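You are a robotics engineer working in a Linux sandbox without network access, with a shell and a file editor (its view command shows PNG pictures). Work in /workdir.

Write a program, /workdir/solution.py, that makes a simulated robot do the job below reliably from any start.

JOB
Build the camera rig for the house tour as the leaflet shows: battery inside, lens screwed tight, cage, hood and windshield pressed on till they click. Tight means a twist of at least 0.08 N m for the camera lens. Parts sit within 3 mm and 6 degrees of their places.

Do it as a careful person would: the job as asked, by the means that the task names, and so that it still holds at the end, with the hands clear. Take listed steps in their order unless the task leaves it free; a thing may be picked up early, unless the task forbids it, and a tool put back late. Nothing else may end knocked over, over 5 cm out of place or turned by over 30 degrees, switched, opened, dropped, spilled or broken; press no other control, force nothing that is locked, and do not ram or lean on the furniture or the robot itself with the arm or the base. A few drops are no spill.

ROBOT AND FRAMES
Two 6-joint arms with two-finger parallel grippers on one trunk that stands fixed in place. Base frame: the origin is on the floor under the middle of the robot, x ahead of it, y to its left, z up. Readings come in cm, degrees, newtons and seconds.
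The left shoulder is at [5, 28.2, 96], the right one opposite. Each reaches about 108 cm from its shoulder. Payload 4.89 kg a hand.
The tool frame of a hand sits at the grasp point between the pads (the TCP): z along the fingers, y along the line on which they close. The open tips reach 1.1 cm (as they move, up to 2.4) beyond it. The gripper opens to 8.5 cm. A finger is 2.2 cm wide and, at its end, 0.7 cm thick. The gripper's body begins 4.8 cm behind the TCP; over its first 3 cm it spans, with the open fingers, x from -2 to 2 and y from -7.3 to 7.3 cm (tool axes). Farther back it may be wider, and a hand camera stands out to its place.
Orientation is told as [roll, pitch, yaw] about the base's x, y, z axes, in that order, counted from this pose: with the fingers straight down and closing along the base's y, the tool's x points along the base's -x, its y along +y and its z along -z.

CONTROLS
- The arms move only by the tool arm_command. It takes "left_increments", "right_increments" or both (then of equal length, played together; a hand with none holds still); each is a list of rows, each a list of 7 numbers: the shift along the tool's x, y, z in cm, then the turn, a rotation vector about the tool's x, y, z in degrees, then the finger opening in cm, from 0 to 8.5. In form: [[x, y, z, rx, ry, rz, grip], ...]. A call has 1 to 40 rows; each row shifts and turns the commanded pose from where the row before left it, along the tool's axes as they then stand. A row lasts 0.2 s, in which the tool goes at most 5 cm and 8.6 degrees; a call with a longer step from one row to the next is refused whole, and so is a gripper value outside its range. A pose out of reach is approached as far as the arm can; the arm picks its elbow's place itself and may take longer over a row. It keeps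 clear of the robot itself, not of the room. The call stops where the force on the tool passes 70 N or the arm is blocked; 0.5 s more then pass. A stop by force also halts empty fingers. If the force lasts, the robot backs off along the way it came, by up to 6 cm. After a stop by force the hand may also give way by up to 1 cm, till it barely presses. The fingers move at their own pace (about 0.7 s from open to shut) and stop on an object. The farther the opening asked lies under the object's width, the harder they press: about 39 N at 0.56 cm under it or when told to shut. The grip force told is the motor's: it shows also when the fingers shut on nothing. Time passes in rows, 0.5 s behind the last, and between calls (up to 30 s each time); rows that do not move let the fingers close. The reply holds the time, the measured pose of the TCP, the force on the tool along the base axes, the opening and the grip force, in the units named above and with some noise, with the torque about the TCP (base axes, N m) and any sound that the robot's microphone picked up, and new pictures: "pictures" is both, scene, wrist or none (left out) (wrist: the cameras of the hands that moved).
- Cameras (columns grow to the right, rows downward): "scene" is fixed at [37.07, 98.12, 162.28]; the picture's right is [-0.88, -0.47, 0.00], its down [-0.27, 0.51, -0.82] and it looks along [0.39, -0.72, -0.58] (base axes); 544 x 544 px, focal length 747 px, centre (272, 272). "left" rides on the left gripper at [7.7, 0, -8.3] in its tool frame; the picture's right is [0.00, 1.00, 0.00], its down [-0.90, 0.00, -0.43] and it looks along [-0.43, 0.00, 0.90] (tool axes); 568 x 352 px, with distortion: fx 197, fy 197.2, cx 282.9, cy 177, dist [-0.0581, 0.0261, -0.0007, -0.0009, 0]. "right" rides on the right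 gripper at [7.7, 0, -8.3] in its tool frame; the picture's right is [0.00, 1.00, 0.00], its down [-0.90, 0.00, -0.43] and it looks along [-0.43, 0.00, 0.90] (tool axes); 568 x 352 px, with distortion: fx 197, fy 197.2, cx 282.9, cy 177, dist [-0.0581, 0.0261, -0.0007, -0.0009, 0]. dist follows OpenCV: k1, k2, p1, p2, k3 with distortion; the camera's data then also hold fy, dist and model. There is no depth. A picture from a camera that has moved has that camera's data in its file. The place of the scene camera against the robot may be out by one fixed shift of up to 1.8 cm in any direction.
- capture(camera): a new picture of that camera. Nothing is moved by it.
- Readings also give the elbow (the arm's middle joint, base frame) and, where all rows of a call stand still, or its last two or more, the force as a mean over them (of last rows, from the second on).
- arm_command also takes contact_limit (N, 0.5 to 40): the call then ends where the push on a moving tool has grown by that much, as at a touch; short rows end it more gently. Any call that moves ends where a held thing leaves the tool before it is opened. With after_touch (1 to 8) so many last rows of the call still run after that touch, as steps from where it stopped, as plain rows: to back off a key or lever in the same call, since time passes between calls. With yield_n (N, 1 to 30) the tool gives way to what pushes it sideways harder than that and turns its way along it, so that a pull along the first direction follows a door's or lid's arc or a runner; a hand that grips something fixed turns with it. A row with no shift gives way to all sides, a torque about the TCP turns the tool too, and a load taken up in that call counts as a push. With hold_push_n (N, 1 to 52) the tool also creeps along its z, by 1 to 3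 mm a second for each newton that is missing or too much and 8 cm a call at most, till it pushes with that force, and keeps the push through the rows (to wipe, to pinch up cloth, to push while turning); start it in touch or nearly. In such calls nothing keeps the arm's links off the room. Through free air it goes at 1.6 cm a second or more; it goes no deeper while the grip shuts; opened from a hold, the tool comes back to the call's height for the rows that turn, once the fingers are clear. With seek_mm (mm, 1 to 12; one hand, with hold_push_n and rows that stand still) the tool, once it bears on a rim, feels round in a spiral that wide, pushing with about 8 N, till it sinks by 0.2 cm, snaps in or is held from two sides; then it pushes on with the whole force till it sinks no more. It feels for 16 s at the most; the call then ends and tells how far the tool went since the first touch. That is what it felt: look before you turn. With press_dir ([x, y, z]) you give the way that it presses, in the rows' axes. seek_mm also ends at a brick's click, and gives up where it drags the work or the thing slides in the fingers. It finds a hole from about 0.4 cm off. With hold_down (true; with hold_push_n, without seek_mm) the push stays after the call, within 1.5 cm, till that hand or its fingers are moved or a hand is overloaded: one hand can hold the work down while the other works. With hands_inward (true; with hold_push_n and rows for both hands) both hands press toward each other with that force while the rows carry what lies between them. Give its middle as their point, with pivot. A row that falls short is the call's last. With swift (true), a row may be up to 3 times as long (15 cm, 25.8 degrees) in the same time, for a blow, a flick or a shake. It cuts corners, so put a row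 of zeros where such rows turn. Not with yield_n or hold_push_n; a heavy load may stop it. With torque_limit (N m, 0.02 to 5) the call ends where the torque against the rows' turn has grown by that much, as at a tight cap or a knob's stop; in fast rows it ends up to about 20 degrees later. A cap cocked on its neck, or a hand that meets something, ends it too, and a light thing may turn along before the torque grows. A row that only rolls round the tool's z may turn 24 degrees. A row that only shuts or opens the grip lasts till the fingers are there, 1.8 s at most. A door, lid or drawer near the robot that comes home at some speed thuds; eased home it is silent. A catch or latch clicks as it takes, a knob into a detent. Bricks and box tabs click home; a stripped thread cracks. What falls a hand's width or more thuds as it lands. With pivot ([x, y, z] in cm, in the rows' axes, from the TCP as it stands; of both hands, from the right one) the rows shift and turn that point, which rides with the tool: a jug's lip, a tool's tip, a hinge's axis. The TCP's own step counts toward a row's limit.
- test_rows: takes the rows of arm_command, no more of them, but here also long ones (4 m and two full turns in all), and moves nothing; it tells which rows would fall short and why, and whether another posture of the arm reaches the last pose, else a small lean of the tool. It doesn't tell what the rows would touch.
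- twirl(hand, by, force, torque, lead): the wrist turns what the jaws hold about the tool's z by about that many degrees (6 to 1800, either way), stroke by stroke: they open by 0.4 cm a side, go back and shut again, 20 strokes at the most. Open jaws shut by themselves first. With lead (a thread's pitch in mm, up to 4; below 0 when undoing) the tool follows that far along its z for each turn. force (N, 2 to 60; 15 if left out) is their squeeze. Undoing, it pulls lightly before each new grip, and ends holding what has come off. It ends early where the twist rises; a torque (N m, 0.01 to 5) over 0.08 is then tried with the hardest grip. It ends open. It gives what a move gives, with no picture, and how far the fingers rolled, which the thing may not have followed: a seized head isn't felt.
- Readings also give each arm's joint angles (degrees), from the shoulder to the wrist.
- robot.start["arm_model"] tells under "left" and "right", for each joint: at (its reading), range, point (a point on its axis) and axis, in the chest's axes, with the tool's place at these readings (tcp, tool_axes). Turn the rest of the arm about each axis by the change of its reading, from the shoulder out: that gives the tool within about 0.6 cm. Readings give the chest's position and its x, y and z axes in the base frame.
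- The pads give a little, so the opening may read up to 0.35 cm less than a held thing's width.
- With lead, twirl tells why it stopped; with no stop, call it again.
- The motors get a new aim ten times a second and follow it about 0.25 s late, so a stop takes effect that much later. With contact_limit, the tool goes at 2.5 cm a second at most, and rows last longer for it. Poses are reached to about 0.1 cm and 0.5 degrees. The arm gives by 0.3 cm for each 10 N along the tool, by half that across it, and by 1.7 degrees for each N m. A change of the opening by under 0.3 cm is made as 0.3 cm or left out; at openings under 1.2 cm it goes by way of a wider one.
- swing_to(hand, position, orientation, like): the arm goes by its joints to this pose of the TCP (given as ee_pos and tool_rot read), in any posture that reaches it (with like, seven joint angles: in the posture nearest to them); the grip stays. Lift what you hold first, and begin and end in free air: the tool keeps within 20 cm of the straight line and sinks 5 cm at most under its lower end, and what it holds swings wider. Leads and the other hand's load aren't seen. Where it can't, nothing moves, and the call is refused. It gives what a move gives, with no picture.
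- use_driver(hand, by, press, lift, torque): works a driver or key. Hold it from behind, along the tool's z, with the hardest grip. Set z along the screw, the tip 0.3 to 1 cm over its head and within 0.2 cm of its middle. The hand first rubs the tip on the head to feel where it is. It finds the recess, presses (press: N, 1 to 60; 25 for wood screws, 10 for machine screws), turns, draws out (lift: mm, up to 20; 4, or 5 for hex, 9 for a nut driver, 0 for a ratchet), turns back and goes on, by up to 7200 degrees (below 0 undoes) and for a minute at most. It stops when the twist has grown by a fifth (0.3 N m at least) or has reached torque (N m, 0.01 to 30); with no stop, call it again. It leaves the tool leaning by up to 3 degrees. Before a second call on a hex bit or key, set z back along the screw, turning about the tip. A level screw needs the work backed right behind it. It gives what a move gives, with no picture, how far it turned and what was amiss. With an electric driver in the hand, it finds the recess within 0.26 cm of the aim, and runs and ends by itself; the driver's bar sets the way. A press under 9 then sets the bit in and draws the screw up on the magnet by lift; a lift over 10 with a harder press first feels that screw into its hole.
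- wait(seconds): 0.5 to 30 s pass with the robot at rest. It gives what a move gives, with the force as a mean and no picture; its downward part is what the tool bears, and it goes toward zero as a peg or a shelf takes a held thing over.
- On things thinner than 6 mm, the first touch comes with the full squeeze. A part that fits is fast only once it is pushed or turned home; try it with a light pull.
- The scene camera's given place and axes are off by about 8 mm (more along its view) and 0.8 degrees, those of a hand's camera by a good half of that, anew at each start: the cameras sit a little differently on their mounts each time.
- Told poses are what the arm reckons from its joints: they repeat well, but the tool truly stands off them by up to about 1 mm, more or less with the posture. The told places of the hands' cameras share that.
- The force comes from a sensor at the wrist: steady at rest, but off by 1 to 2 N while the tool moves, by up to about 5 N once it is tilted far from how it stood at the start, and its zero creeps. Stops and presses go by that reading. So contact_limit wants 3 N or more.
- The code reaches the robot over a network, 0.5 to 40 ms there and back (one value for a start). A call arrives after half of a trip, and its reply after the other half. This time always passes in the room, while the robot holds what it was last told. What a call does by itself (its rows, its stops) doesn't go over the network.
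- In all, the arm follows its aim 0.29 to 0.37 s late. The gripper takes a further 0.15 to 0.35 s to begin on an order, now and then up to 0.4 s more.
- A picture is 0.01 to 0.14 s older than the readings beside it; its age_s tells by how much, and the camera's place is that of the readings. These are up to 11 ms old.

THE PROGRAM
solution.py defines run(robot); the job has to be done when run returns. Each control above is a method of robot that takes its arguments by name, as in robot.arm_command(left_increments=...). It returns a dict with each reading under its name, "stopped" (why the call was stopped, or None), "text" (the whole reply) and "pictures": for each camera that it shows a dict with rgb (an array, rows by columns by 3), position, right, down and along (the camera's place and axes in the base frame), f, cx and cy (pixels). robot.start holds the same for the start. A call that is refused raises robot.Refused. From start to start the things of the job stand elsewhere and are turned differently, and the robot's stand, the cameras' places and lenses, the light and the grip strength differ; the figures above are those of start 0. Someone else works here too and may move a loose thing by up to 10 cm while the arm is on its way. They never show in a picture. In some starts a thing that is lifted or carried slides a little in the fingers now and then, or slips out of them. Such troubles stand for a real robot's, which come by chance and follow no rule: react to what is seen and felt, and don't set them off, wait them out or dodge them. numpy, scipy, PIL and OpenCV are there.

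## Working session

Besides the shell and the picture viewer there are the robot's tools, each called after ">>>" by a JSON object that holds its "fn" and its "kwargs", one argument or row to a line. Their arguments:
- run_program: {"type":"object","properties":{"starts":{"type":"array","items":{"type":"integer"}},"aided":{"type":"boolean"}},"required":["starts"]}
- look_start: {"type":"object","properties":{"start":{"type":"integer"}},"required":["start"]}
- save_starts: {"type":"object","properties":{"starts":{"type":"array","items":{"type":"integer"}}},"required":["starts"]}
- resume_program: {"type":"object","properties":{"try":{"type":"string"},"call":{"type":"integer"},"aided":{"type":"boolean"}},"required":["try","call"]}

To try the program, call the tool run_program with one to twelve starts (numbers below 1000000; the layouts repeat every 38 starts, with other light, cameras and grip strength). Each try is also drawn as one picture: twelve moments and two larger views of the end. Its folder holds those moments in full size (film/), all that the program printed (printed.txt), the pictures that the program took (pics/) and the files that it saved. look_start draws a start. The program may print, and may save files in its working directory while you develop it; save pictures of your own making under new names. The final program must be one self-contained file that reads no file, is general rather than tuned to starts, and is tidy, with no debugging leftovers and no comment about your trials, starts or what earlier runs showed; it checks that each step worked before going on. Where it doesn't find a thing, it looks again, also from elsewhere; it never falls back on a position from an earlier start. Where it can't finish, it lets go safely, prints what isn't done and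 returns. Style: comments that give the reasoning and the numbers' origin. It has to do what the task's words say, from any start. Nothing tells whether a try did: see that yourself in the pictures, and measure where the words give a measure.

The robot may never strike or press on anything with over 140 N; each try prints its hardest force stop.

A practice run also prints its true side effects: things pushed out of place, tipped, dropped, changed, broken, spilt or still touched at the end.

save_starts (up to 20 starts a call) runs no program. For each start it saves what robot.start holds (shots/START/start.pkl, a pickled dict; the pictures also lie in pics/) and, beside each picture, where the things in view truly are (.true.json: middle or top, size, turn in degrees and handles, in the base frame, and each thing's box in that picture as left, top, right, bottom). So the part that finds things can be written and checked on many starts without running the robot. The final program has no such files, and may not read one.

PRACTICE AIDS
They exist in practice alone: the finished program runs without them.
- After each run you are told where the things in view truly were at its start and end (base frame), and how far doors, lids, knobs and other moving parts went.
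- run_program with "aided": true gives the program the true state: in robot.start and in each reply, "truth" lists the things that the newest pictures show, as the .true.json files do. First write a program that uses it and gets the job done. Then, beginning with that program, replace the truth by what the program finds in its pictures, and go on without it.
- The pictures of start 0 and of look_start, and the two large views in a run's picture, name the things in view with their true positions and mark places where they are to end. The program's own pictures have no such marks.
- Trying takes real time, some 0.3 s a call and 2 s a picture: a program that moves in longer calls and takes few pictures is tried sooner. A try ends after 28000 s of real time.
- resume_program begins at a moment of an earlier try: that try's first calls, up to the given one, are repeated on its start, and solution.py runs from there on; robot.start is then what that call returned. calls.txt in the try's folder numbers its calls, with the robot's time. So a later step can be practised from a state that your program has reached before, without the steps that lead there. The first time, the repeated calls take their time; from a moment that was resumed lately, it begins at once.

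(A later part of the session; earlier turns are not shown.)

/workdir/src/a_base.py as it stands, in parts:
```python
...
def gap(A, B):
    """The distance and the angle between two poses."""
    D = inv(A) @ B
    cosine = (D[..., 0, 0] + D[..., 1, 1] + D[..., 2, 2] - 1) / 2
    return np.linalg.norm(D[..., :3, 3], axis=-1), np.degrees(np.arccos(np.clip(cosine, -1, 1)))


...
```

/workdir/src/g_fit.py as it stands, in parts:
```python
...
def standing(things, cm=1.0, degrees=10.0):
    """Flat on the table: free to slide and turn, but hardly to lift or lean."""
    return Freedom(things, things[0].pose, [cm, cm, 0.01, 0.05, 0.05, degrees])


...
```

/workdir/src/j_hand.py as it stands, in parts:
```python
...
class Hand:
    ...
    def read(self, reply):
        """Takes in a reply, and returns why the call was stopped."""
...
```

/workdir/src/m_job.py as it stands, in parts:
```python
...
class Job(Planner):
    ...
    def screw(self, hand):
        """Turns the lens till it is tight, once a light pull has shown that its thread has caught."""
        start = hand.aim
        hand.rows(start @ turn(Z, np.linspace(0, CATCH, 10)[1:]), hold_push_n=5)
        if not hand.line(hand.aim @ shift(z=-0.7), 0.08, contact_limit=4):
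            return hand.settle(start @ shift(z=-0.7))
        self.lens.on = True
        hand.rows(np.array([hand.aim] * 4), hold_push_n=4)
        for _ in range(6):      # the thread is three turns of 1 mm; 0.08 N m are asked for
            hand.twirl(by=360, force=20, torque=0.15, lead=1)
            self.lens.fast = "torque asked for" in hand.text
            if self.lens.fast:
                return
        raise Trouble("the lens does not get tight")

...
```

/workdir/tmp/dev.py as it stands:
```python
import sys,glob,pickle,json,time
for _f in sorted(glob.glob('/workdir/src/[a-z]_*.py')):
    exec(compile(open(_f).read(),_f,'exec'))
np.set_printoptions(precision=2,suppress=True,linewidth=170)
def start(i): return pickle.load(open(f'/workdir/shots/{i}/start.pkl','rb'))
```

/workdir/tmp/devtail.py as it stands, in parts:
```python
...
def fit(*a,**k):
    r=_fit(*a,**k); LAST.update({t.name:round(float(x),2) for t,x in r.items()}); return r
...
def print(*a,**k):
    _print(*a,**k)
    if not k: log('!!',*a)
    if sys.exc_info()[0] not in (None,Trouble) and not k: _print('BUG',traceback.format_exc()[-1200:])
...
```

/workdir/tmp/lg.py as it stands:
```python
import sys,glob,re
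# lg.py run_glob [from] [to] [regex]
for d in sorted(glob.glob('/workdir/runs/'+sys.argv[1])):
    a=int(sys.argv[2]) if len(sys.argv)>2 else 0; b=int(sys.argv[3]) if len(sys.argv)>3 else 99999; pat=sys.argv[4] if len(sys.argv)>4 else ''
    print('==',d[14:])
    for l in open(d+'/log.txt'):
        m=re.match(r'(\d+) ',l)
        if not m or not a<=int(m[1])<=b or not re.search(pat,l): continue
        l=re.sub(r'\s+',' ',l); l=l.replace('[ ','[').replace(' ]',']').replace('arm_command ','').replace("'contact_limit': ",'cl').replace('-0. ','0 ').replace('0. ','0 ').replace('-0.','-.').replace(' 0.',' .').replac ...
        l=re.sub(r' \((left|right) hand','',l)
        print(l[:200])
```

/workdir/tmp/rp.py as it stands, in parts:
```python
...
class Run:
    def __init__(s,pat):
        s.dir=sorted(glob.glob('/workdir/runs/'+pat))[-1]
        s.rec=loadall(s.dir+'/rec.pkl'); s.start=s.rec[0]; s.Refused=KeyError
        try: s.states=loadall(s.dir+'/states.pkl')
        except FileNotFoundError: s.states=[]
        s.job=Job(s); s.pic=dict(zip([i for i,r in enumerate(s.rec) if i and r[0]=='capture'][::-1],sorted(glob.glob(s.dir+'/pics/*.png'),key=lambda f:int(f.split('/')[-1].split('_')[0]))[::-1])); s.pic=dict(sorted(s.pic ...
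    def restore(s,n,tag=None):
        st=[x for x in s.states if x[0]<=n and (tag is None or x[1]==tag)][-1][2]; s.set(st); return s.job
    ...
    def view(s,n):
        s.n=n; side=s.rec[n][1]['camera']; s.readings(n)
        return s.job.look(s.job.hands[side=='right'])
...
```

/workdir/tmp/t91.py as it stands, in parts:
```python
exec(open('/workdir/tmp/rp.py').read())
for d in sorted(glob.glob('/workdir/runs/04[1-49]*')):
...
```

>>> {"fn": "run_program", "kwargs": {
  "starts": [124,89,90,91,95,96],
  "aided": false
}}

```text
start 124: the program ran to its end; ended at 1269 s after 519 calls; force stops 0; side effects: none; picture: runs/051_start124/film.png
truly, at the start (base frame, cm): tripod grip middle [73.4, -2.3, 79.0], turned -168.0 degrees; battery pack middle [94.2, 19.7, 77.9], turned 63.0 degrees; video camera middle [71.7, 28.7, 76.6], turned -48.0 degrees; video light middle [92.3, -20.8, 78.0], turned 109.0 degrees; light filter middle [73.9, -38.0, 77.4], turned -90.0 degrees; microphone middle [91.4, -40.5, 78.8], turned -173.0 degrees; camera cage middle [86.8, 32.6, 77.4], turned -127.0 degrees; camera lens middle [66.3, -24.2, 75.5], turned -2.0 degrees; lens hood middle [79.4, -26.6, 75.8], turned -18.0 degrees; foam windshield middle [92.3, -28.8, 77.6], turned 45.0 degrees; parts board middle [81.5, 27.1, 75.0], turned -85.0 degrees
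truly, at the end (base frame, cm): tripod grip middle [78.8, 0.2, 79.0], turned -89.0 degrees; video camera middle [76.5, 0.2, 89.0], turned -89.0 degrees; video light middle [76.6, -6.8, 89.4], turned -89.0 degrees; light filter middle [75.7, -6.8, 91.4], turned -89.0 degrees; microphone middle [76.5, 6.8, 90.3], turned -28.0 degrees; camera cage middle [76.7, 0.1, 85.4], turned -88.0 degrees; camera lens middle [73.6, 0.1, 89.6], turned 91.0 degrees; lens hood middle [71.7, 0.0, 89.6], turned 92.0 degrees; foam windshield middle [76.5, 6.8, 93.3], turned 108.0 degrees
Looking again, since the cage has slipped out of the left hand.
Looking again, since the cage has slipped out of the left hand.
Looking again, since the windshield has slipped out of the right hand.
Done.
calls 519 1152s cpu 242s

start 89: the program ran to its end; ended at 990 s after 407 calls; force stops 0; side effects: none; picture: runs/051_start89/film.png
truly, at the start (base frame, cm): tripod grip middle [83.7, 8.9, 79.0], turned -67.0 degrees; battery pack middle [92.5, 20.4, 75.2], turned -30.0 degrees; video camera middle [68.4, 49.0, 76.3], turned -139.0 degrees; video light middle [91.4, -22.6, 78.0], turned -175.0 degrees; light filter middle [73.6, -31.2, 77.4], turned -80.0 degrees; microphone middle [70.5, -23.1, 78.8], turned 135.0 degrees; camera cage middle [89.6, 44.9, 77.4], turned 110.0 degrees; camera lens middle [88.7, -9.8, 76.3], turned -138.0 degrees; lens hood middle [69.1, -32.2, 75.8], turned 92.0 degrees; foam windshield middle [68.1, -7.5, 75.7], turned -178.0 degrees; parts board middle [82.7, 38.4, 75.0], turned -96.0 degrees; parts board middle [79.4, -22.7, 75.2], turned -80.0 degrees
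truly, at the end (base frame, cm): tripod grip middle [78.9, 11.2, 79.0], turned -89.0 degrees; video camera middle [76.6, 11.2, 89.0], turned -89.0 degrees; video light middle [76.6, 4.3, 89.4], turned -89.0 degrees; light filter middle [75.7, 4.3, 91.4], turned -89.0 degrees; microphone middle [76.7, 17.9, 90.3], turned 104.0 degrees; camera cage middle [76.8, 11.2, 85.4], turned -89.0 degrees; camera lens middle [73.7, 11.2, 89.6], turned -89.0 degrees; lens hood middle [71.8, 11.1, 89.6], turned -89.0 degrees; foam windshield middle [76.7, 17.9, 93.3], turned 45.0 degrees; parts board middle [82.8, 38.4, 75.0], turned -96.0 degrees
Looking again, since the cage seems no longer to be where it was.
Done.
calls 407 1011s cpu 208s

start 90: the program ran to its end; ended at 905 s after 368 calls; force stops 0; side effects: none; picture: runs/051_start90/film.png
truly, at the start (base frame, cm): tripod grip middle [75.2, 0.4, 79.0], turned 152.0 degrees; battery pack middle [97.2, 31.5, 74.9], turned 71.0 degrees; video camera middle [70.9, 35.9, 76.6], turned 172.0 degrees; video light middle [96.3, -27.3, 77.2], turned 75.0 degrees; light filter middle [73.9, -33.0, 77.4], turned -90.0 degrees; microphone middle [91.0, -25.6, 78.8], turned -54.0 degrees; camera cage middle [77.3, 20.8, 77.4], turned 156.0 degrees; camera lens middle [66.1, -16.9, 75.5], turned 29.0 degrees; lens hood middle [77.2, -20.2, 75.8], turned 116.0 degrees; foam windshield middle [84.1, -30.4, 77.6], turned -161.0 degrees; parts board middle [79.0, 32.9, 75.0], turned -111.0 degrees
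truly, at the end (base frame, cm): tripod grip middle [78.8, 0.2, 79.0], turned -90.0 degrees; video camera middle [76.5, 0.3, 89.0], turned -90.0 degrees; video light middle [76.5, -6.7, 89.4], turned -90.0 degrees; light filter middle [75.5, -6.7, 91.4], turned -90.0 degrees; microphone middle [76.8, 6.9, 90.3], turned -24.0 degrees; camera cage middle [76.7, 0.2, 85.4], turned -90.0 degrees; camera lens middle [73.7, 0.3, 89.6], turned 90.0 degrees; lens hood middle [71.8, 0.3, 89.6], turned -90.0 degrees; foam windshield middle [76.8, 6.9, 93.3], turned -154.0 degrees; parts board middle [79.0, 32.9, 75.0], turned -111.0 degrees
Done.
calls 368 934s cpu 169s

start 91: the program ran to its end; ended at 823 s after 336 calls; force stops 0; side effects: none; picture: runs/051_start91/film.png
truly, at the start (base frame, cm): tripod grip middle [79.0, 1.2, 79.0], turned -13.0 degrees; battery pack middle [95.9, 39.3, 77.9], turned -67.0 degrees; video camera middle [74.0, 37.7, 76.6], turned -168.0 degrees; video light middle [85.5, -15.9, 78.0], turned -54.0 degrees; light filter middle [78.9, -33.0, 77.4], turned -90.0 degrees; microphone middle [101.4, -23.5, 78.0], turned -6.0 degrees; camera cage middle [93.8, 28.2, 77.4], turned 41.0 degrees; camera lens middle [70.8, -16.0, 75.5], turned 93.0 degrees; lens hood middle [97.1, -29.7, 75.8], turned 119.0 degrees; foam windshield middle [101.4, -38.5, 76.9], turned 95.0 degrees; parts board middle [84.7, 32.1, 75.0], turned -89.0 degrees
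truly, at the end (base frame, cm): tripod grip middle [79.7, 1.2, 79.0], turned -89.0 degrees; video camera middle [77.4, 1.1, 89.0], turned -89.0 degrees; video light middle [77.5, -5.8, 89.4], turned -89.0 degrees; light filter middle [76.6, -5.9, 91.4], turned -89.0 degrees; microphone middle [77.5, 7.8, 90.3], turned 38.0 degrees; camera cage middle [77.6, 1.1, 85.4], turned -89.0 degrees; camera lens middle [74.5, 1.1, 89.6], turned 91.0 degrees; lens hood middle [72.6, 1.1, 89.6], turned 91.0 degrees; foam windshield middle [77.5, 7.8, 93.3], turned 146.0 degrees
Done.
calls 336 849s cpu 149s

start 95: the program ran to its end; ended at 824 s after 333 calls; force stops 0; side effects: none; picture: runs/051_start95/film.png
truly, at the start (base frame, cm): tripod grip middle [70.7, 1.2, 79.0], turned -180.0 degrees; battery pack middle [74.2, 30.4, 77.9], turned 176.0 degrees; video camera middle [65.5, 19.3, 76.4], turned -70.0 degrees; video light middle [66.0, -28.0, 77.2], turned -64.0 degrees; light filter middle [74.2, -32.8, 77.4], turned -89.0 degrees; microphone middle [86.4, -14.6, 78.8], turned -89.0 degrees; camera cage middle [84.3, 22.6, 77.4], turned -52.0 degrees; camera lens middle [70.6, -34.8, 76.3], turned -79.0 degrees; lens hood middle [92.8, -13.4, 75.6], turned -126.0 degrees; foam windshield middle [66.9, -8.8, 75.7], turned -165.0 degrees; parts board middle [81.2, -25.2, 75.2], turned -89.0 degrees; parts board middle [79.3, 30.6, 75.0], turned -90.0 degrees
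truly, at the end (base frame, cm): tripod grip middle [79.0, 0.0, 79.0], turned -89.0 degrees; video camera middle [76.7, 0.0, 89.0], turned -89.0 degrees; video light middle [76.9, -7.0, 89.4], turned -90.0 degrees; light filter middle [76.0, -7.0, 91.4], turned -90.0 degrees; microphone middle [76.8, 6.6, 90.3], turned -103.0 degrees; camera cage middle [76.9, -0.1, 85.4], turned -89.0 degrees; camera lens middle [73.9, -0.1, 89.6], turned 91.0 degrees; lens hood middle [72.0, -0.1, 89.6], turned -89.0 degrees; foam windshield middle [76.8, 6.6, 93.3], turned 11.0 degrees
Done.
calls 333 825s cpu 158s

start 96: the program ran to its end; ended at 824 s after 341 calls; force stops 0; side effects: none; picture: runs/051_start96/film.png
truly, at the start (base frame, cm): tripod grip middle [73.6, -1.4, 79.0], turned 4.0 degrees; battery pack middle [66.5, 22.9, 77.1], turned 16.0 degrees; video camera middle [88.2, 22.5, 76.6], turned 80.0 degrees; video light middle [90.2, -21.1, 78.0], turned 129.0 degrees; light filter middle [70.1, -31.3, 77.4], turned -99.0 degrees; microphone middle [74.5, -18.2, 78.8], turned 49.0 degrees; camera cage middle [92.1, 40.5, 77.4], turned -154.0 degrees; camera lens middle [77.0, -13.5, 76.3], turned 5.0 degrees; lens hood middle [65.6, -17.5, 75.5], turned -7.0 degrees; foam windshield middle [95.1, -18.3, 76.9], turned -91.0 degrees; parts board middle [78.3, -25.0, 75.2], turned -99.0 degrees; parts board middle [82.7, 31.9, 75.0], turned -90.0 degrees
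truly, at the end (base frame, cm): tripod grip middle [78.8, 0.2, 79.0], turned -89.0 degrees; video camera middle [76.5, 0.2, 89.0], turned -89.0 degrees; video light middle [76.6, -6.7, 89.4], turned -90.0 degrees; light filter middle [75.6, -6.6, 91.4], turned 90.0 degrees; microphone middle [76.6, 6.9, 90.3], turned -142.0 degrees; camera cage middle [76.7, 0.2, 85.4], turned -89.0 degrees; camera lens middle [73.7, 0.2, 89.6], turned 91.0 degrees; lens hood middle [71.8, 0.2, 89.6], turned -89.0 degrees; foam windshield middle [76.6, 6.9, 93.3], turned -98.0 degrees
Done.
calls 341 842s cpu 151s
```

```bash
cd /workdir; cat > tmp/chk.py <<'EOF'
exec(open('/workdir/tmp/rp.py').read())
for d in sorted(glob.glob('/workdir/runs/'+sys.argv[1])):
    R=Run(d[14:]); first=[x for x in R.states if x[1]=='advance'][0][2]
    ns=list(R.pic)[-4:]; vs=[]
    for n in ns: J=R.restore(n); vs.append(R.view(n))
    out=[]
    for t in (*J.boards,J.leaflet):
        t.pose=first[t.name][0]; s=fit(vs,[standing([t])],J.scene)[t]; dd,a=gap(t.pose,first[t.name][0]); out.append('%s %.1fcm %.0fdeg (%.2f)'%(t.name[:5],dd,a,s))
    txt=[(i,l) for i,r in enumerate(R.rec) if i for l in r[2]['text'].split('\n')]
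    heard=[(i,l[7:30]) for i,l in txt if l.startswith('heard')]
    tw=[re.sub(r'\s+',' ',l)[:110] for i,l in txt if R.rec[i][0]=='twirl' and 'torque asked' in l]
    print(d[14:],'|',' '.join(out),'|',' '.join('%d:%s'%h for h in heard),'|',tw[-1:] )
EOF
python tmp/chk.py '051*'; python tmp/chk.py '049*'
```

```text
051_start124 | left  0.1cm 0deg (0.92) right 0.0cm 0deg (0.88) leafl 0.1cm 0deg (0.97) | 139:thud 205:snap 295:snap 505:snap | ['stopped: the twist at the wrist rose to the torque asked for']
051_start89 | left  0.0cm 0deg (0.92) right 0.3cm 0deg (0.85) leafl 0.1cm 0deg (0.95) | 142:snap 260:snap 393:snap | ['stopped: the twist at the wrist rose to the torque asked for']
051_start90 | left  0.1cm 0deg (0.93) right 0.1cm 0deg (0.89) leafl 0.1cm 0deg (0.97) | 107:snap 207:snap 351:snap | ['stopped: the twist at the wrist rose to the torque asked for']
051_start91 | left  0.2cm 0deg (0.91) right 0.1cm 0deg (0.88) leafl 0.0cm 0deg (0.96) | 93:snap 192:snap 319:snap | ['stopped: the twist at the wrist rose to the torque asked for']
051_start95 | left  0.0cm 0deg (0.92) right 0.2cm 0deg (0.88) leafl 0.1cm 0deg (0.97) | 98:snap 192:snap 319:snap | ['stopped: the twist at the wrist rose to the torque asked for']
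051_start96 | left  0.2cm 0deg (0.93) right 0.1cm 0deg (0.89) leafl 0.2cm 0deg (0.97) | 99:snap 190:snap 322:snap | ['stopped: the twist at the wrist rose to the torque asked for']
049_start81 | left  0.1cm 0deg (0.91) right 0.1cm 0deg (0.91) leafl 0.0cm 0deg (0.97) | 90:snap 197:snap 327:snap | ['stopped: the twist at the wrist rose to the torque asked for']
049_start82 | left  0.1cm 0deg (0.90) right 0.1cm 0deg (0.84) leafl 0.1cm 0deg (0.97) | 128:snap 220:snap 350:snap | ['stopped: the twist at the wrist rose to the torque asked for']
049_start84 | left  0.1cm 0deg (0.91) right 0.1cm 0deg (0.91) leafl 0.1cm 0deg (0.96) | 96:snap 191:snap 311:snap | ['stopped: the twist at the wrist rose to the torque asked for']
049_start85 | left  0.0cm 0deg (0.92) right 0.0cm 0deg (0.87) leafl 0.0cm 0deg (0.97) | 93:snap 184:snap 311:snap | ['stopped: the twist at the wrist rose to the torque asked for']
049_start86 | left  0.1cm 0deg (0.92) right 0.1cm 2deg (0.09) leafl 0.1cm 0deg (0.97) | 92:snap 177:snap 226:thud 354:snap | ['stopped: the twist at the wrist rose to the torque asked for']
049_start88 | left  0.1cm 0deg (0.91) right 0.0cm 0deg (0.85) leafl 0.1cm 0deg (0.97) | 97:snap 215:snap 390:snap | ['stopped: the twist at the wrist rose to the torque asked for']
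```

>>> {"fn": "run_program", "kwargs": {
  "starts": [97,99,100,101,103,104],
  "aided": false
}}

```text
start 97: the program ran to its end; ended at 1743 s after 775 calls; force stops 0; side effects: none; picture: runs/052_start97/film.png
truly, at the start (base frame, cm): tripod grip middle [79.1, 8.9, 79.0], turned -21.0 degrees; battery pack middle [66.6, 29.6, 77.1], turned 34.0 degrees; video camera middle [71.6, 37.1, 76.6], turned 46.0 degrees; video light middle [66.8, -29.5, 77.2], turned -120.0 degrees; light filter middle [75.7, -26.6, 77.4], turned -91.0 degrees; microphone middle [93.6, -26.6, 78.8], turned 173.0 degrees; camera cage middle [89.5, 39.4, 77.4], turned 150.0 degrees; camera lens middle [92.0, -17.9, 76.3], turned 171.0 degrees; lens hood middle [65.6, -9.4, 75.0], turned 79.0 degrees; foam windshield middle [94.8, -33.5, 76.9], turned 127.0 degrees; parts board middle [83.2, 36.8, 75.0], turned -89.0 degrees
truly, at the end (base frame, cm): tripod grip middle [78.0, 8.2, 79.0], turned -89.0 degrees; video camera middle [75.7, 8.2, 89.0], turned -89.0 degrees; video light middle [75.8, 1.3, 89.4], turned -88.0 degrees; light filter middle [74.8, 1.3, 91.4], turned 93.0 degrees; microphone middle [75.7, 14.9, 90.3], turned -142.0 degrees; camera cage middle [75.9, 8.2, 85.4], turned -89.0 degrees; lens hood middle [70.9, 8.0, 89.6], turned 91.0 degrees; foam windshield middle [75.7, 14.9, 93.3], turned -81.0 degrees
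Looking again, since the battery seems no longer to be where it was.
Looking again, since the fingers did not close on the battery as they should.
Looking again, since the fingers did not close on the battery as they should.
Looking again, since the battery had to be shoved into the open.
Looking again, since the camera has slipped out of the left hand.
Looking again, since the filter has slipped out of the right hand.
Looking again, since the filter has slipped out of the right hand.
Looking again, since the filter has slipped out of the left hand.
Done.
calls 775 1404s cpu 300s

start 99: the program ran to its end; ended at 864 s after 342 calls; force stops 0; side effects: none; picture: runs/052_start99/film.png
truly, at the start (base frame, cm): tripod grip middle [87.4, -2.7, 79.0], turned -85.0 degrees; battery pack middle [100.9, 25.6, 77.1], turned -91.0 degrees; video camera middle [93.4, 27.6, 76.6], turned 15.0 degrees; video light middle [89.8, -18.6, 78.0], turned -89.0 degrees; light filter middle [79.4, -37.5, 77.4], turned -91.0 degrees; microphone middle [94.6, -27.7, 78.8], turned -60.0 degrees; camera cage middle [71.3, 17.9, 77.1], turned 70.0 degrees; camera lens middle [79.9, -19.1, 76.3], turned -114.0 degrees; lens hood middle [84.5, -43.0, 75.5], turned 87.0 degrees; foam windshield middle [70.6, -39.1, 76.9], turned 126.0 degrees
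truly, at the end (base frame, cm): tripod grip middle [79.9, 0.0, 79.0], turned -90.0 degrees; video camera middle [77.6, 0.0, 89.0], turned -90.0 degrees; video light middle [77.5, -6.9, 89.4], turned -91.0 degrees; light filter middle [76.5, -6.9, 91.4], turned 89.0 degrees; microphone middle [77.7, 6.6, 90.3], turned 14.0 degrees; camera cage middle [77.8, 0.0, 85.4], turned -90.0 degrees; camera lens middle [74.7, 0.0, 89.6], turned -90.0 degrees; lens hood middle [72.8, 0.0, 89.6], turned 90.0 degrees; foam windshield middle [77.7, 6.6, 93.3], turned -108.0 degrees
Done.
calls 342 786s cpu 169s

start 100: the program did not end by itself; ended at 586 s after 236 calls; force stops 0; side effects: rig hood is still touched; picture: runs/052_start100/film.png
truly, at the start (base frame, cm): tripod grip middle [86.2, -0.5, 79.0], turned -117.0 degrees; battery pack middle [96.6, 25.0, 77.9], turned -95.0 degrees; video camera middle [71.0, 18.5, 76.4], turned 114.0 degrees; video light middle [85.4, -24.5, 78.0], turned 164.0 degrees; light filter middle [78.9, -38.0, 77.4], turned -90.0 degrees; microphone middle [100.6, -18.4, 78.0], turned -89.0 degrees; camera cage middle [77.3, 33.9, 77.4], turned -164.0 degrees; camera lens middle [85.9, -17.6, 76.1], turned -115.0 degrees; lens hood middle [70.8, -19.7, 75.0], turned 132.0 degrees; foam windshield middle [72.8, -46.6, 75.7], turned 161.0 degrees; parts board middle [85.2, 27.4, 75.0], turned -88.0 degrees
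truly, at the end (base frame, cm): tripod grip middle [79.3, 0.4, 79.0], turned -89.0 degrees; video camera middle [76.9, 0.3, 89.0], turned -89.0 degrees; video light middle [85.4, -24.5, 78.0], turned 164.0 degrees; light filter middle [78.9, -38.0, 77.4], turned -90.0 degrees; microphone middle [100.6, -18.4, 78.0], turned -89.0 degrees; camera cage middle [77.2, 0.3, 85.4], turned -89.0 degrees; camera lens middle [74.1, 0.3, 89.6], turned -89.0 degrees; lens hood middle [68.5, 0.2, 89.5], turned 92.0 degrees; foam windshield middle [72.8, -46.6, 75.7], turned 161.0 degrees; parts board middle [85.2, 27.4, 75.0], turned -88.0 degrees; parts board middle [86.0, -30.5, 75.2], turned -90.0 degrees; leaflet middle [114.4, -3.3, 87.3], turned -88.0 degrees
truly, parts that move: green mailer left front ear turns from 90 (shut) to 0 (open) degrees: -0 at the start, -0 to -0 on the way, -0 at the end; green mailer front wall turns from 90 (shut) to 0 (open) degrees: 0 at the start, 0 to 0 on the way, 0 at the end; green mailer left inner wall turns from 90 (shut) to 0 (open) degrees: 0 at the start, 0 to 0 on the way, 0 at the end; green mailer left wall top turns from 90 (shut) to 0 (open) degrees: 0 at the start, 0 to 0 on the way, 0 at the end; green mailer left outer wall turns from 90 (shut) to 0 (open) degrees: -0 at the start, -0 to -0 on the way, -0 at the end; green mailer right front ear turns from 90 (shut) to 0 (open) degrees: -0 at the start, -0 to -0 on the way, -0 at the end
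Looking again, since the camera seems no longer to be where it was.

start 101: the program ran to its end; ended at 827 s after 325 calls; force stops 0; side effects: none; picture: runs/052_start101/film.png
truly, at the start (base frame, cm): tripod grip middle [77.3, 4.6, 79.0], turned -173.0 degrees; battery pack middle [93.2, 36.7, 77.9], turned -103.0 degrees; video camera middle [75.1, 39.7, 76.6], turned 59.0 degrees; video light middle [67.4, -37.9, 77.2], turned -43.0 degrees; light filter middle [73.9, -33.0, 77.4], turned -90.0 degrees; microphone middle [73.2, -12.4, 78.0], turned 69.0 degrees; camera cage middle [82.9, 25.5, 77.4], turned -144.0 degrees; camera lens middle [65.7, -28.7, 75.5], turned -66.0 degrees; lens hood middle [81.7, -12.3, 75.5], turned -80.0 degrees; foam windshield middle [69.1, -19.3, 77.6], turned -102.0 degrees; parts board middle [81.0, -25.5, 75.2], turned -90.0 degrees
truly, at the end (base frame, cm): tripod grip middle [78.8, 0.1, 79.0], turned -89.0 degrees; video camera middle [76.5, 0.1, 89.0], turned -89.0 degrees; video light middle [76.6, -6.8, 89.4], turned -90.0 degrees; light filter middle [75.6, -6.8, 91.4], turned -90.0 degrees; microphone middle [76.7, 6.8, 90.3], turned -42.0 degrees; camera cage middle [76.7, 0.1, 85.4], turned -89.0 degrees; camera lens middle [73.6, 0.1, 89.6], turned 91.0 degrees; lens hood middle [71.7, 0.0, 89.6], turned -89.0 degrees; foam windshield middle [76.7, 6.8, 93.3], turned 40.0 degrees
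Done.
calls 325 732s cpu 151s

start 103: the program ran to its end; ended at 1102 s after 466 calls; force stops 0; side effects: none; picture: runs/052_start103/film.png
truly, at the start (base frame, cm): tripod grip middle [76.9, 4.7, 79.0], turned 74.0 degrees; battery pack middle [66.2, 32.7, 77.1], turned 69.0 degrees; video camera middle [96.8, 28.9, 76.3], turned 180.0 degrees; video light middle [63.9, -18.6, 75.4], turned 99.0 degrees; light filter middle [75.3, -35.2, 77.4], turned -89.0 degrees; microphone middle [91.8, -30.1, 78.8], turned -22.0 degrees; camera cage middle [90.6, 43.6, 77.4], turned 6.0 degrees; camera lens middle [81.8, -20.4, 76.3], turned -147.0 degrees; lens hood middle [66.5, -28.2, 75.0], turned 13.0 degrees; foam windshield middle [94.4, -22.1, 77.6], turned 122.0 degrees; parts board middle [82.3, -27.6, 75.2], turned -89.0 degrees; parts board middle [81.8, 34.0, 75.0], turned -88.0 degrees
truly, at the end (base frame, cm): tripod grip middle [78.8, 0.2, 79.0], turned -89.0 degrees; video camera middle [76.5, 0.2, 89.0], turned -90.0 degrees; video light middle [76.6, -6.7, 89.4], turned -89.0 degrees; light filter middle [75.6, -6.6, 91.4], turned -88.0 degrees; microphone middle [76.8, 6.9, 90.3], turned -17.0 degrees; camera cage middle [76.8, 0.2, 85.4], turned -90.0 degrees; camera lens middle [73.7, 0.2, 89.6], turned -90.0 degrees; lens hood middle [71.8, 0.2, 89.6], turned -90.0 degrees; foam windshield middle [76.8, 6.9, 93.3], turned 119.0 degrees
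Looking again, since the battery has slipped out of the left hand.
Looking again, since the fingers did not close on the lens as they should.
Done.
calls 466 954s cpu 210s

start 104: the program ran to its end; ended at 1159 s after 454 calls; force stops 0; side effects: none; picture: runs/052_start104/film.png
truly, at the start (base frame, cm): tripod grip middle [74.6, -0.2, 79.0], turned 133.0 degrees; battery pack middle [73.2, 36.1, 77.9], turned -89.0 degrees; video camera middle [66.8, 36.4, 76.3], turned 118.0 degrees; video light middle [98.1, -20.8, 75.4], turned -43.0 degrees; light filter middle [70.9, -37.3, 77.4], turned -96.0 degrees; microphone middle [88.3, -37.6, 78.8], turned 165.0 degrees; camera cage middle [88.0, 24.9, 77.4], turned -60.0 degrees; camera lens middle [68.8, -19.2, 76.3], turned -69.0 degrees; lens hood middle [65.8, -42.1, 75.5], turned -52.0 degrees; foam windshield middle [96.3, -26.5, 75.7], turned 90.0 degrees; parts board middle [82.4, 27.5, 75.0], turned -87.0 degrees; parts board middle [78.8, -30.6, 75.2], turned -96.0 degrees
truly, at the end (base frame, cm): tripod grip middle [78.7, 0.1, 79.0], turned -89.0 degrees; video camera middle [76.4, 0.1, 89.0], turned -89.0 degrees; video light middle [76.5, -6.8, 89.4], turned -90.0 degrees; light filter middle [75.5, -6.8, 91.4], turned -90.0 degrees; microphone middle [76.6, 6.8, 90.3], turned 141.0 degrees; camera cage middle [76.6, 0.1, 85.4], turned -89.0 degrees; camera lens middle [73.6, 0.1, 89.6], turned -90.0 degrees; lens hood middle [71.7, 0.1, 89.6], turned 91.0 degrees; foam windshield middle [76.6, 6.8, 93.3], turned 133.0 degrees
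Looking again, since the tripod seems no longer to be where it was.
Looking again, since the windshield does not sit as it should.
Done.
calls 454 1057s cpu 268s
```

```bash
cd /workdir; python tmp/chk.py '052*'
```

```text
052_start100 | left  0.1cm 0deg (0.90) right 0.1cm 0deg (0.87) leafl 0.3cm 0deg (0.96) | 98:snap | ['stopped: the twist at the wrist rose to the torque asked for']
052_start101 | left  0.1cm 0deg (0.91) right 0.1cm 0deg (0.90) leafl 0.7cm 2deg (0.93) | 93:snap 185:snap 310:snap | ['stopped: the twist at the wrist rose to the torque asked for']
052_start103 | left  0.1cm 0deg (0.91) right 0.1cm 0deg (0.89) leafl 0.0cm 0deg (0.97) | 144:snap 308:snap 447:snap | ['stopped: the twist at the wrist rose to the torque asked for']
052_start104 | left  0.0cm 0deg (0.91) right 0.1cm 0deg (0.88) leafl 0.0cm 0deg (0.98) | 143:snap 236:snap 435:snap | ['stopped: the twist at the wrist rose to the torque asked for']
052_start97 | left  0.1cm 0deg (0.90) right 0.2cm 0deg (0.86) leafl 0.1cm 0deg (0.97) | 318:snap 332:thud 462:snap 561:thud 620:thud 758:snap | ['stopped: the twist at the wrist rose to the torque asked for']
052_start99 | left  0.0cm 0deg (0.91) right 0.1cm 0deg (0.86) leafl 0.1cm 0deg (0.88) | 92:snap 184:snap 329:snap | ['stopped: the twist at the wrist rose to the torque asked for']
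```

```bash
cd /workdir; tail -5 runs/052_start100/log.txt | cut -c1-200; tail -3 runs/052_start100/calls.txt; cat runs/052_start100/printed.txt | tail -5; ls -la runs/052_start100 | head; dmesg 2>&1 | tail -5; free -m; cat /sys/fs/cgroup/memory.events /sys/fs/cgroup/memory.max /sys/fs/cgroup/memory.peak 2>&1; df -h /workdir /tmp | cat; du -sh runs
```

```text
215  SEATED lens
215 plan hood right w4.1 lean 0 final 523s
223  confirm [ 0.11 -0.07  0.04  0.21 -0.26  5.98] 0.8
227  closed hood 4.0
228 plan hood right held final 535s
234 585.8 s arm_command
235 585.8 s capture
236 585.9 s capture
Looking again, since the camera seems no longer to be where it was.
total 4180
drwxr-xr-x   4 agent agent    4096 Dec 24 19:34 .
drwxr-xr-x 131 agent agent    4096 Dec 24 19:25 ..
-rw-r--r--   1 agent agent    5225 Jan  1  1970 calls.txt
drwxr-xr-x   2 agent agent    4096 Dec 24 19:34 film
-rw-r--r--   1 agent agent 1280679 Jan  1  1970 film.png
-rw-r--r--   1 agent agent    4787 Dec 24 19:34 log.txt
drwxr-xr-x   2 agent agent    4096 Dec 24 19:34 pics
-rw-r--r--   1 agent agent      68 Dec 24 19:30 printed.txt
-rw-r--r--   1 agent agent 2549502 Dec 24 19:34 rec.pkl
bash: line 307: dmesg: command not found
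               total        used        free      shared  buff/cache   available
Mem:            3984         338        3509          13         360        3645
Swap:              0           0           0
cat: /sys/fs/cgroup/memory.events: No such file or directory
cat: /sys/fs/cgroup/memory.max: No such file or directory
cat: /sys/fs/cgroup/memory.peak: No such file or directory
Filesystem      Size  Used Avail Use% Mounted on
/dev/vda        252G  5.0G   77G   7% /
/dev/vda        252G  5.0G   77G   7% /
3.4G	runs
```

```bash
cd /workdir; python tmp/lg.py 052_start97 30 300 'find batt|!!|plan|>|confirm|shove|closed' | cut -c1-200
```

```text
== 052_start97
30 find battery .54 [66.59 29.62 77.12] [.01 .01 1.] 
30 plan tripod left w3.0 lean 0 final 162s 
36 confirm [-.02 -.09 -.01 -.02 0 -.1] .76 
40 closed tripod 3.0 
41 plan tripod left held final 182s 
45 > l {cl3.5} [.5, .3, -2.4] [row 9] 
48 plan battery left w1.8 lean 1 final 193s 
51 !! Looking again, since the battery seems no longer to be where it was. 
95 plan battery left w1.8 lean 2 final 257s 
103 confirm [.13 -.06 -.02 .5 .11 -6.33] .54 
103 plan battery left w1.8 lean 2 final 267s 
105 confirm [-.06 .04 0 .73 .83 -2.64] .52 
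111 !! Looking again, since the fingers did not close on the battery as they should. 
156 plan battery left w1.8 lean 2 final 333s 
160 confirm [.17 .02 -.01 -.19 -.6 1.81] .57 
166 !! Looking again, since the fingers did not close on the battery as they should. 
212 plan battery left w1.8 lean 2 final 409s 
218 confirm [-.03 -.08 0 -.22 .06 5.76] .55 
218 plan battery left w1.8 lean 1 final 418s 
218 shove battery left [65.87 33.43 75.87] [.91 0 -.42] [-.75 -4.23 .] 
221 > l {cl3.5} [3.0, -1.0, 4.5] [row 25] 
224 !! Looking again, since the battery had to be shoved into the open. 
274 find battery .94 [68.21 24.38 74.75] [.01 1. .01] 
274 plan battery left w2.4 lean 29 final 490s 
278 confirm [-.14 0 .05 -.06 -.01 .06] .94 
282 closed battery 2.4 
283 plan battery left held final 502s 
297 plan cage left w4.0 lean 1 final 528s 
```

```bash
cd /workdir; cat src/h_search.py; cat src/g_fit.py
```

```text
# ----------------------------------------------------------------------------------------------
# Searching: guesses at a thing's pose are weighed by how much better they explain the colours
# ----------------------------------------------------------------------------------------------

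# All that the hands' cameras can survey, in cells of 1 cm: their x and y.
FIELD = np.stack(np.meshgrid(np.arange(45, 150.0), np.arange(-85, 86.0), indexing="ij"), -1)


def weigh(shape, guesses, backdrops, count=64):
    """For each guessed pose: the gain in log likelihood times the area that it covers (cm2, as a
    mean over the views), the mean gain of a visible point, and how many views' worth is seen."""
    points, paints, areas = shape.faces
    total, gain, seen = np.zeros((3, len(guesses)))
    for backdrop in backdrops:
        T = (backdrop.back @ guesses).astype(np.float32)
        middle = apply(T, shape.middle[None])[:, 0]
        some = np.flatnonzero(middle[:, 2] + shape.radius > 0.45 * np.linalg.norm(middle, axis=1))
        axes = T[some, :3, :3]
        side = ((middle[some, None] @ axes)[:, 0] @ -DIRECTIONS.T).argmax(1)
        cell, visible = backdrop.cells(
            points[side, :count] @ np.swapaxes(axes, 1, 2) + T[some, None, :3, 3])
        mean = (backdrop.gains[cell, paints[side, :count]] * visible).mean(1)
        total[some] += mean * areas[side]
        gain[some] += mean
        seen[some] += visible.mean(1)
    return total / (seen + 0.15 * len(backdrops)), gain / (seen + 0.02), seen


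def lowest(shape, poses):
    return (poses[..., 2, :3] @ shape.hull.T).min(-1) + poses[..., 2, 3]


def climb(shape, guesses, backdrops, sigma, rounds=10, count=64):
    """Improves each guess by random steps along and about the base's axes: every round moves to
    the mean of its best tenth, and the next one draws its steps 0.78 times as long."""
    random = np.random.default_rng(0)
    each = np.arange(len(guesses))[:, None]
    for shrunk in 0.78 ** np.arange(rounds):
        pivots = pose(apply(guesses, shape.middle[None]))
        steps = random.normal(size=(len(guesses), 120, 6)) * sigma * shrunk
        tried = pivots @ small_move(steps) @ inv(pivots) @ guesses[:, None]
        scores = weigh(shape, tried.reshape(-1, 4, 4), backdrops, count)[0].reshape(steps.shape[:2])
        if sigma[2]:        # nothing reaches into the table
            scores -= shape.radius ** 2 * np.maximum(TABLE_TOP - 0.1 - lowest(shape, tried), 0)
        step = steps[each, np.argsort(-scores)[:, :12]].mean(1, keepdims=True)
        guesses = (pivots @ small_move(step) @ inv(pivots))[:, 0] @ guesses
    return guesses


def weigh_edges(thing, guesses, views, scene):
    """For guesses near the thing's pose: by how much its edges are clearer than chance."""
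    total = np.zeros(len(guesses))
    for view in views:
        backdrop, maps = Backdrop(view, [t for t in scene if t is not thing]), view.edge_maps
        points, across, _, _ = thing.shape.outline(apply(inv(thing.pose), view.pose[:3, 3]), 3)
        before, after = (view.project(apply(thing.pose, points + d * across)) for d in (0, 0.01))
        way = np.round(np.arctan2(*(after - before).T[::-1]) * 8 / np.pi).astype(int) % 8
        for some in np.array_split(np.arange(len(guesses)), len(guesses) // 2000 + 1):
            T = (backdrop.back @ guesses[some]).astype(np.float32)
            cell, seen = backdrop.cells(points.astype(np.float32) @ np.swapaxes(T[:, :3, :3], 1, 2)
                                        + T[:, None, :3, 3])
            total[some] += ((maps[way, cell] - 0.25) * seen).sum(1)
    return total


def get_used_to(eye, views):
    """First estimates of a camera's colour cast and of its shift on the mount, from pictures
    of the table that were all taken with the jaws equally open."""
    wood = []
    for view in views:
        T = view.pose
        rays = eye.rays @ T[:3, :3].T
        x, y, _ = (T[:3, 3] + rays * (TABLE_TOP - T[2, 3]) / np.minimum(rays[:, 2:], -1e-6)).T
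        ahead = (x > 66) & (x < 100) & (np.abs(y) < 55)     # mostly table, wherever it stands
        ahead[view.draw(None)[0]] = False
        wood.append(view.colours[ahead])
    wood = np.vstack(wood)
    warmth = tone(wood)[:, 1]
    eye.gain = (WOOD / np.median(wood[warmth > np.median(warmth) - 1], 0)).astype(np.float32)
    # The fingers are where no picture shows wood. Their outline must have wood on its outside only.
    free = np.any([view.odds[:, [TABLE, BOARD]].max(1) > view.odds[:, [BLACK, GREY]].max(1) + 1
                   for view in views], 0).reshape(eye.grid_shape)
    points, outward = [], []
    for T in inv(views[0].told) @ views[0].pads:
        on_pad, across, paints, _ = PAD_SHAPE.outline(inv(T)[:3, 3])
        side = (paints[1] < 0) * 1.0 - (paints[0] < 0)
        points.append(apply(T, on_pad[side != 0]))
        outward.append((across * side[:, None])[side != 0] @ T[:3, :3].T)
    points, outward, best = np.vstack(points), np.vstack(outward), np.zeros(3)
    for step in (0.25, 0.1, 0.04):
        shifts = best + step * np.array(list(itertools.product(range(-7, 8), repeat=3))) * [1, 1, 1.7]
        outside, inside = (ndimage.map_coordinates(1.0 * free, np.moveaxis(eye.pixels(
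            points + sign * (step + 0.05) * outward - shifts[:, None])[..., ::-1] - 0.5, -1, 0) / 2,
            order=1) for sign in (1, -1))
        best = shifts[(outside - inside).sum(1).argmax()]
    eye.error = pose(best)


def gain_map(backdrops, paints, height):
    """For each cell of the FIELD, this high over the table: how much one of the paints gains."""
    points = np.dstack([FIELD, np.full(FIELD.shape[:2], TABLE_TOP + height)])
    total, seen = np.zeros((2, *FIELD.shape[:2]))
    for backdrop in backdrops:
        cell, visible = backdrop.cells(apply(backdrop.back, points))
        total[visible] += backdrop.gains[cell[visible]][:, paints].max(-1)
        seen += visible
    return total / (seen + 1)


def find_table(table, views):
    """The table stands square to the robot; it is where a rectangle of its size holds most wood."""
    wood = gain_map([Backdrop(view, []) for view in views], [TABLE, BOARD], 0)
    size = (table.shape.high - table.shape.low)[:2].round().astype(int)
    best = ndimage.uniform_filter(wood, size, mode="constant").argmax()
    table.pose = shift(*FIELD.reshape(-1, 2)[best], TABLE_TOP)
    return fit(views, [standing([table])], [table], (5, 4, 3, 2, 1.5), 0.3)[table]


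def likely_places(thing, backdrops, where, level, count=60):
    """Spots where the views show one of the thing's paints unexplained."""
    radius, paints = thing.shape.radius, np.unique(thing.shape.faces[1])
    best = np.max([ndimage.gaussian_filter(gain_map(backdrops, paints, level + height), radius / 6)
                   for height in ((0.6, 1.8, 3.1, 4.6) if thing.ups else (0.6,))], 0)
    best[~where] = -np.inf
    places = []
    while len(places) < count and best.max() > -np.inf:
        places.append(FIELD.reshape(-1, 2)[best.argmax()])
        best[np.linalg.norm(FIELD - places[-1], axis=-1) < 1 + radius / 10] = -np.inf
    return np.array(places)


def distinct(thing, guesses, scores, count):
    """The best guesses that do not stand for the same pose, nor all for the same place.
    Most things are found upright, so every other pick favours that."""
    kept, scores = [], scores.copy()
    middles = apply(guesses, thing.shape.middle[None])[:, 0]
    upright = np.where(guesses[:, 2, 2] > 0.8, 1, 0.4)
    while len(kept) < count and scores.max() > -np.inf:
        kept.append((scores * upright ** (len(kept) % 2)).argmax())
        near = np.flatnonzero(np.linalg.norm(middles - middles[kept[-1]], axis=1)
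                              < 1 + thing.shape.radius / 2)
        turned = gap(guesses[kept[-1]] @ thing.symmetries, guesses[near, None])[1].min(1)
        scores[near] *= 0.9
        scores[near[turned < 35]] = -np.inf
    return guesses[kept]


def settle_on(thing, guesses, views, scene, backdrops):
    """Fits the edges from each guess and keeps the pose that colours and edges back best."""
    results = []
    for guess in guesses:
        thing.pose = guess
        freedom = loose(thing) if thing.ups else standing([thing])
        support = fit(views, [freedom], scene, arm_error=0.05 if thing.ups else 0.15)[thing]
        score, gain, _ = weigh(thing.shape, thing.pose[None], backdrops, 400)
        usual = 1.15 if thing.pose[2, 2] > 0.8 else 1       # most things are found upright
        results.append((score[0] * support * usual, gain[0], support, thing.pose))
    _, gain, support, thing.pose = max(results, key=lambda result: result[0])
    return gain, support


def search(thing, views, scene, where, level):
    """Looks for the thing, in every way that it may lie, at this level over cells of the FIELD."""
    shape, others = thing.shape, [t for t in scene if t is not thing]
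    backdrops = [Backdrop(view, others) for view in views]
    stances = pose(-apply(thing.stances, shape.middle[None])[:, 0] * [1, 1, 0]) @ thing.stances
    stances[:, 2, 3] += TABLE_TOP + level + (0.4 - lowest(shape, stances) if thing.ups else 0)
    places = likely_places(thing, backdrops, where, level)
    guesses = (pose(np.c_[places, np.zeros(len(places))])[:, None] @ stances).reshape(-1, 4, 4)
    count = 32 if shape.radius < 12 else 200
    guesses = distinct(thing, guesses, weigh(shape, guesses, backdrops, count)[0], 14)
    reach = 0.5 + shape.radius / 12
    sigma = [reach, reach, 0.5, 12, 12, 12] if thing.ups else [reach, reach, 0, 0, 0, 8]
    guesses = climb(shape, guesses, backdrops, np.array(sigma), 10, 2 * count)
    scores = weigh(shape, guesses, backdrops, 400)[0]
    cells = (apply(guesses, shape.middle[None])[:, 0, :2] - FIELD[0, 0]).T
    scores *= ndimage.map_coordinates(1.0 * where, cells, order=1) > 0
    best = scores >= scores.max() - 0.35 * abs(scores.max())
    near = [view for view in views if view.eye.inside(view.project(
        apply(guesses[best], shape.middle[None])), -20 * shape.radius).any()]
    return settle_on(thing, distinct(thing, guesses[best], scores[best], 5), near, scene, backdrops)


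# ----------------------------------------------------------------------------------------------
# Fine fitting: things and cameras are moved till the models' edges lie on those in the pictures
# ----------------------------------------------------------------------------------------------

class Freedom:
    """A way in which some things may be off together: sigma holds how far, in cm along and in
    degrees about the axes of the pivot."""

    def __init__(self, things, pivot, sigma):
        self.things, self.pivot, self.sigma = things, pivot.copy(), np.array(sigma, float)
        self.moved = np.zeros(6)

    def move(self, step):
        self.moved += step
        D = self.pivot @ small_move(step) @ inv(self.pivot)
        self.pivot = squared(D @ self.pivot)
        for thing in self.things:
            thing.pose = squared(D @ thing.pose)


def small_move(step):
    return pose(step[..., :3]) @ turn(step[..., 3:])


def loose(thing, cm=1.0, degrees=10.0):
    return Freedom([thing], thing.pose @ pose(thing.shape.middle), [cm] * 3 + [degrees] * 3)


def standing(things, cm=1.0, degrees=10.0):
    """Flat on the table: free to slide and turn, but hardly to lift or lean."""
    return Freedom(things, things[0].pose, [cm, cm, 0.01, 0.05, 0.05, degrees])


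def first_hit(eye, rays, bulk, things):
    """Along each ray: the distance to the robot's bulk or to one of the things, and its paint."""
    depth, paint = bulk.cast(eye, rays), np.full(len(rays), ROOM)
    for thing in things:
        back = inv(thing.pose)
        distance, _, hit = thing.shape.cast(apply(back, eye), rays @ back[:3, :3].T)
        paint, depth = np.where(distance < depth, hit, paint), np.minimum(distance, depth)
    return depth, paint


class Edges:
    """The edge points of one shape that one view should show, and the change of tone at each."""

    def __init__(self, view, shape, T, bulk, others):
        eye, self.view = view.pose[:3, 3], view
        distance = np.linalg.norm(apply(T, shape.middle) - eye)
        step = 1 + int(distance / 25) + int(shape.radius / 12)      # about 3 pixels apart
        points, across, paints, normals = shape.outline(apply(inv(T), eye), step)
        # An edge needs two free pixels on either side.
        aside = across * 2 * distance / view.eye.focal[0]
        rays = apply(T, np.vstack([points - aside, points + aside])) - eye
        depth, behind = first_hit(eye, unit(rays), bulk, others)
        seen = (depth > np.linalg.norm(rays, axis=1) - 0.1).reshape(2, -1).all(0)
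        seen &= view.eye.inside(view.project(apply(T, points)), 5)
        lit = np.where(paints < 0, 0, np.clip(normals @ T[2, :3], 0, 1) - 0.4)
        paints = np.where(paints < 0, behind.reshape(2, -1), paints)
        tones = MEAN_TONES[paints] + lit[..., None] * LIT
        change = (tones[1] - tones[0]) * ~np.isin(paints, (ROOM, PAPER)).any(0)[:, None]
        self.points, self.across, self.change = points[seen], across[seen], change[seen]

    def measure(self, T, sigma):
        """For each point: how many pixels across the edge the picture has it, how clearly, and
        how the point's pixel would follow a shift in the base frame."""
        points, view = apply(T, self.points), self.view
        pixels = view.project(points)
        slope = np.stack([view.project(points + 1e-3 * e) - pixels for e in (X, Y, Z)], -1) / 1e-3
        across = self.across @ T[:3, :3].T
        along = unit((slope @ np.cross(across, points - view.pose[:3, 3])[..., None])[..., 0])
        normal = along[:, ::-1] * [1, -1]
        normal *= np.sign((normal[:, None] @ slope @ across[..., None])[:, 0])
        offsets = np.arange(-3 * sigma - 1.5, 3 * sigma + 1.51, 0.5)
        line = (pixels[:, None] + offsets[:, None] * normal[:, None]).astype(np.float32)
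        profile = np.mean([cv2.remap(view.image, line + np.float32(k * along[:, None]), None,
                                     cv2.INTER_CUBIC, borderMode=cv2.BORDER_REPLICATE)
                           for k in (-1, 0, 1)], 0)
        gradient = 2 * ndimage.gaussian_filter1d(profile, 1.2, 1, order=1)
        level = ndimage.gaussian_filter1d(profile, 3, 1)
        change = np.linalg.norm(gradient, axis=2)
        # An edge hardly counts where its tone goes against a clear expectation, as does that of
        # a thin rim's other side.
        agrees = (unit(gradient / (level + 0.06) @ TONES) @ unit(self.change)[..., None])[..., 0]
        sure = np.clip(np.linalg.norm(self.change, axis=1, keepdims=True) / 2 - 0.5, 0, 1)
        trust = 1 - sure * np.clip(0.5 - 1.5 * agrees, 0, 0.9)
        contrast = change / (level.mean(2) + 0.1)
        # Of the steepest places take the nearest one that is clear; grain stays under 0.015.
        peak = (change[:, 1:-1] > change[:, :-2]) & (change[:, 1:-1] >= change[:, 2:])
        merit = peak * (trust * np.minimum(contrast, 0.12)
                        * np.exp(-0.5 * (offsets / sigma) ** 2))[:, 1:-1]
        k, each = merit.argmax(1) + 1, np.arange(len(points))
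        before, top, after = (change[each, k + i] for i in (-1, 0, 1))
        between = np.clip(0.5 * (before - after) / np.minimum(before - 2 * top + after, -1e-9), -1, 1)
        clear = np.clip((contrast[each, k] - 0.015) / 0.08, 0, 1) * trust[each, k] * (merit.max(1) > 0)
        return points, offsets[k] + 0.5 * between, clear, (normal[..., None] * slope).sum(1)


def lever(pivot, points, slope):
    """How the pixels follow a small move along and about the axes of the pivot."""
    slope = slope @ pivot[:3, :3]
    return np.c_[slope, np.radians(np.cross(apply(inv(pivot), points), slope))]


def fit(views, freedoms, scene, sigmas=(3, 2.5, 2, 1.7, 1.4, 1.2, 1, 0.8, 0.8), arm_error=0.05, calibrate=False):
    """Gauss-Newton on the edges, which are looked for within ever fewer pixels (sigmas).

    Each picture's own place may be off by arm_error cm. With calibrate, the cameras' seats on
    their mounts are found too, for which the finger pads in each picture serve as marks.
    Returns for each thing the share of its edges that the pictures show where they should be."""
    things = list(dict.fromkeys(thing for f in freedoms for thing in f.things))
    eyes = list(dict.fromkeys(view.eye for view in views)) if calibrate else []
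    unknowns = freedoms + views + eyes
    column = {unknown: 6 * i + np.arange(6) for i, unknown in enumerate(unknowns)}
    spread = np.concatenate([f.sigma for f in freedoms]
                            + [[arm_error] * 3 + [2 * arm_error] * 3] * len(views)
                            + [[1.0] * 6] * len(eyes))
    for view in views:
        view.arm_error = np.eye(4)
    for turn_number, sigma in enumerate(sigmas):
        if turn_number % 3 == 0:
            seen = [(thing, None, Edges(view, thing.shape, thing.pose, view.robot_bulk,
                                        [t for t in scene if t is not thing]))
                    for view in views for thing in things]
            seen += [(None, T, Edges(view, PAD_SHAPE, T, PAD_ROOT.at(T), []))
                     for view in views if calibrate for T in view.pads]
        so_far = np.concatenate([f.moved for f in freedoms] + [
            np.r_[E[:3, 3], turn_vector(E)]
            for E in [view.arm_error for view in views] + [eye.error for eye in eyes]])
        H, b = np.diag(spread ** -2.0), -so_far / spread ** 2
        found = {thing: [] for thing in things}
        for thing, T, edges in seen:
            if len(edges.points) < 4:
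                continue
            view = edges.view
            points, off, clear, slope = edges.measure(thing.pose if thing else T, sigma)
            levers = {f: lever(f.pivot, points, slope) for f in freedoms if thing in f.things}
            if thing:
                levers[view] = -lever(view.pose, points, slope)
                found[thing].append(np.minimum(2 * clear, 1) * (np.abs(off) < 1))
            if calibrate:
                levers[view.eye] = -lever(view.pose, points, slope)
            J, at = np.hstack(list(levers.values())), np.concatenate([column[u] for u in levers])
            weight = clear / (1 + (off / (0.6 * sigma)) ** 2) * (1.0 if thing else 0.15)
            H[np.ix_(at, at)] += J.T @ (J * weight[:, None])
            b[at] += J.T @ (weight * off)
        step = np.linalg.solve(H, b)
        for f in freedoms:
            f.move(step[column[f]])
        for view in views:
            view.arm_error = view.arm_error @ small_move(step[column[view]])
        for eye in eyes:
            eye.error = eye.error @ small_move(step[column[eye]])
    return {thing: np.concatenate(shares + [np.zeros(5)]).mean() for thing, shares in found.items()}
```

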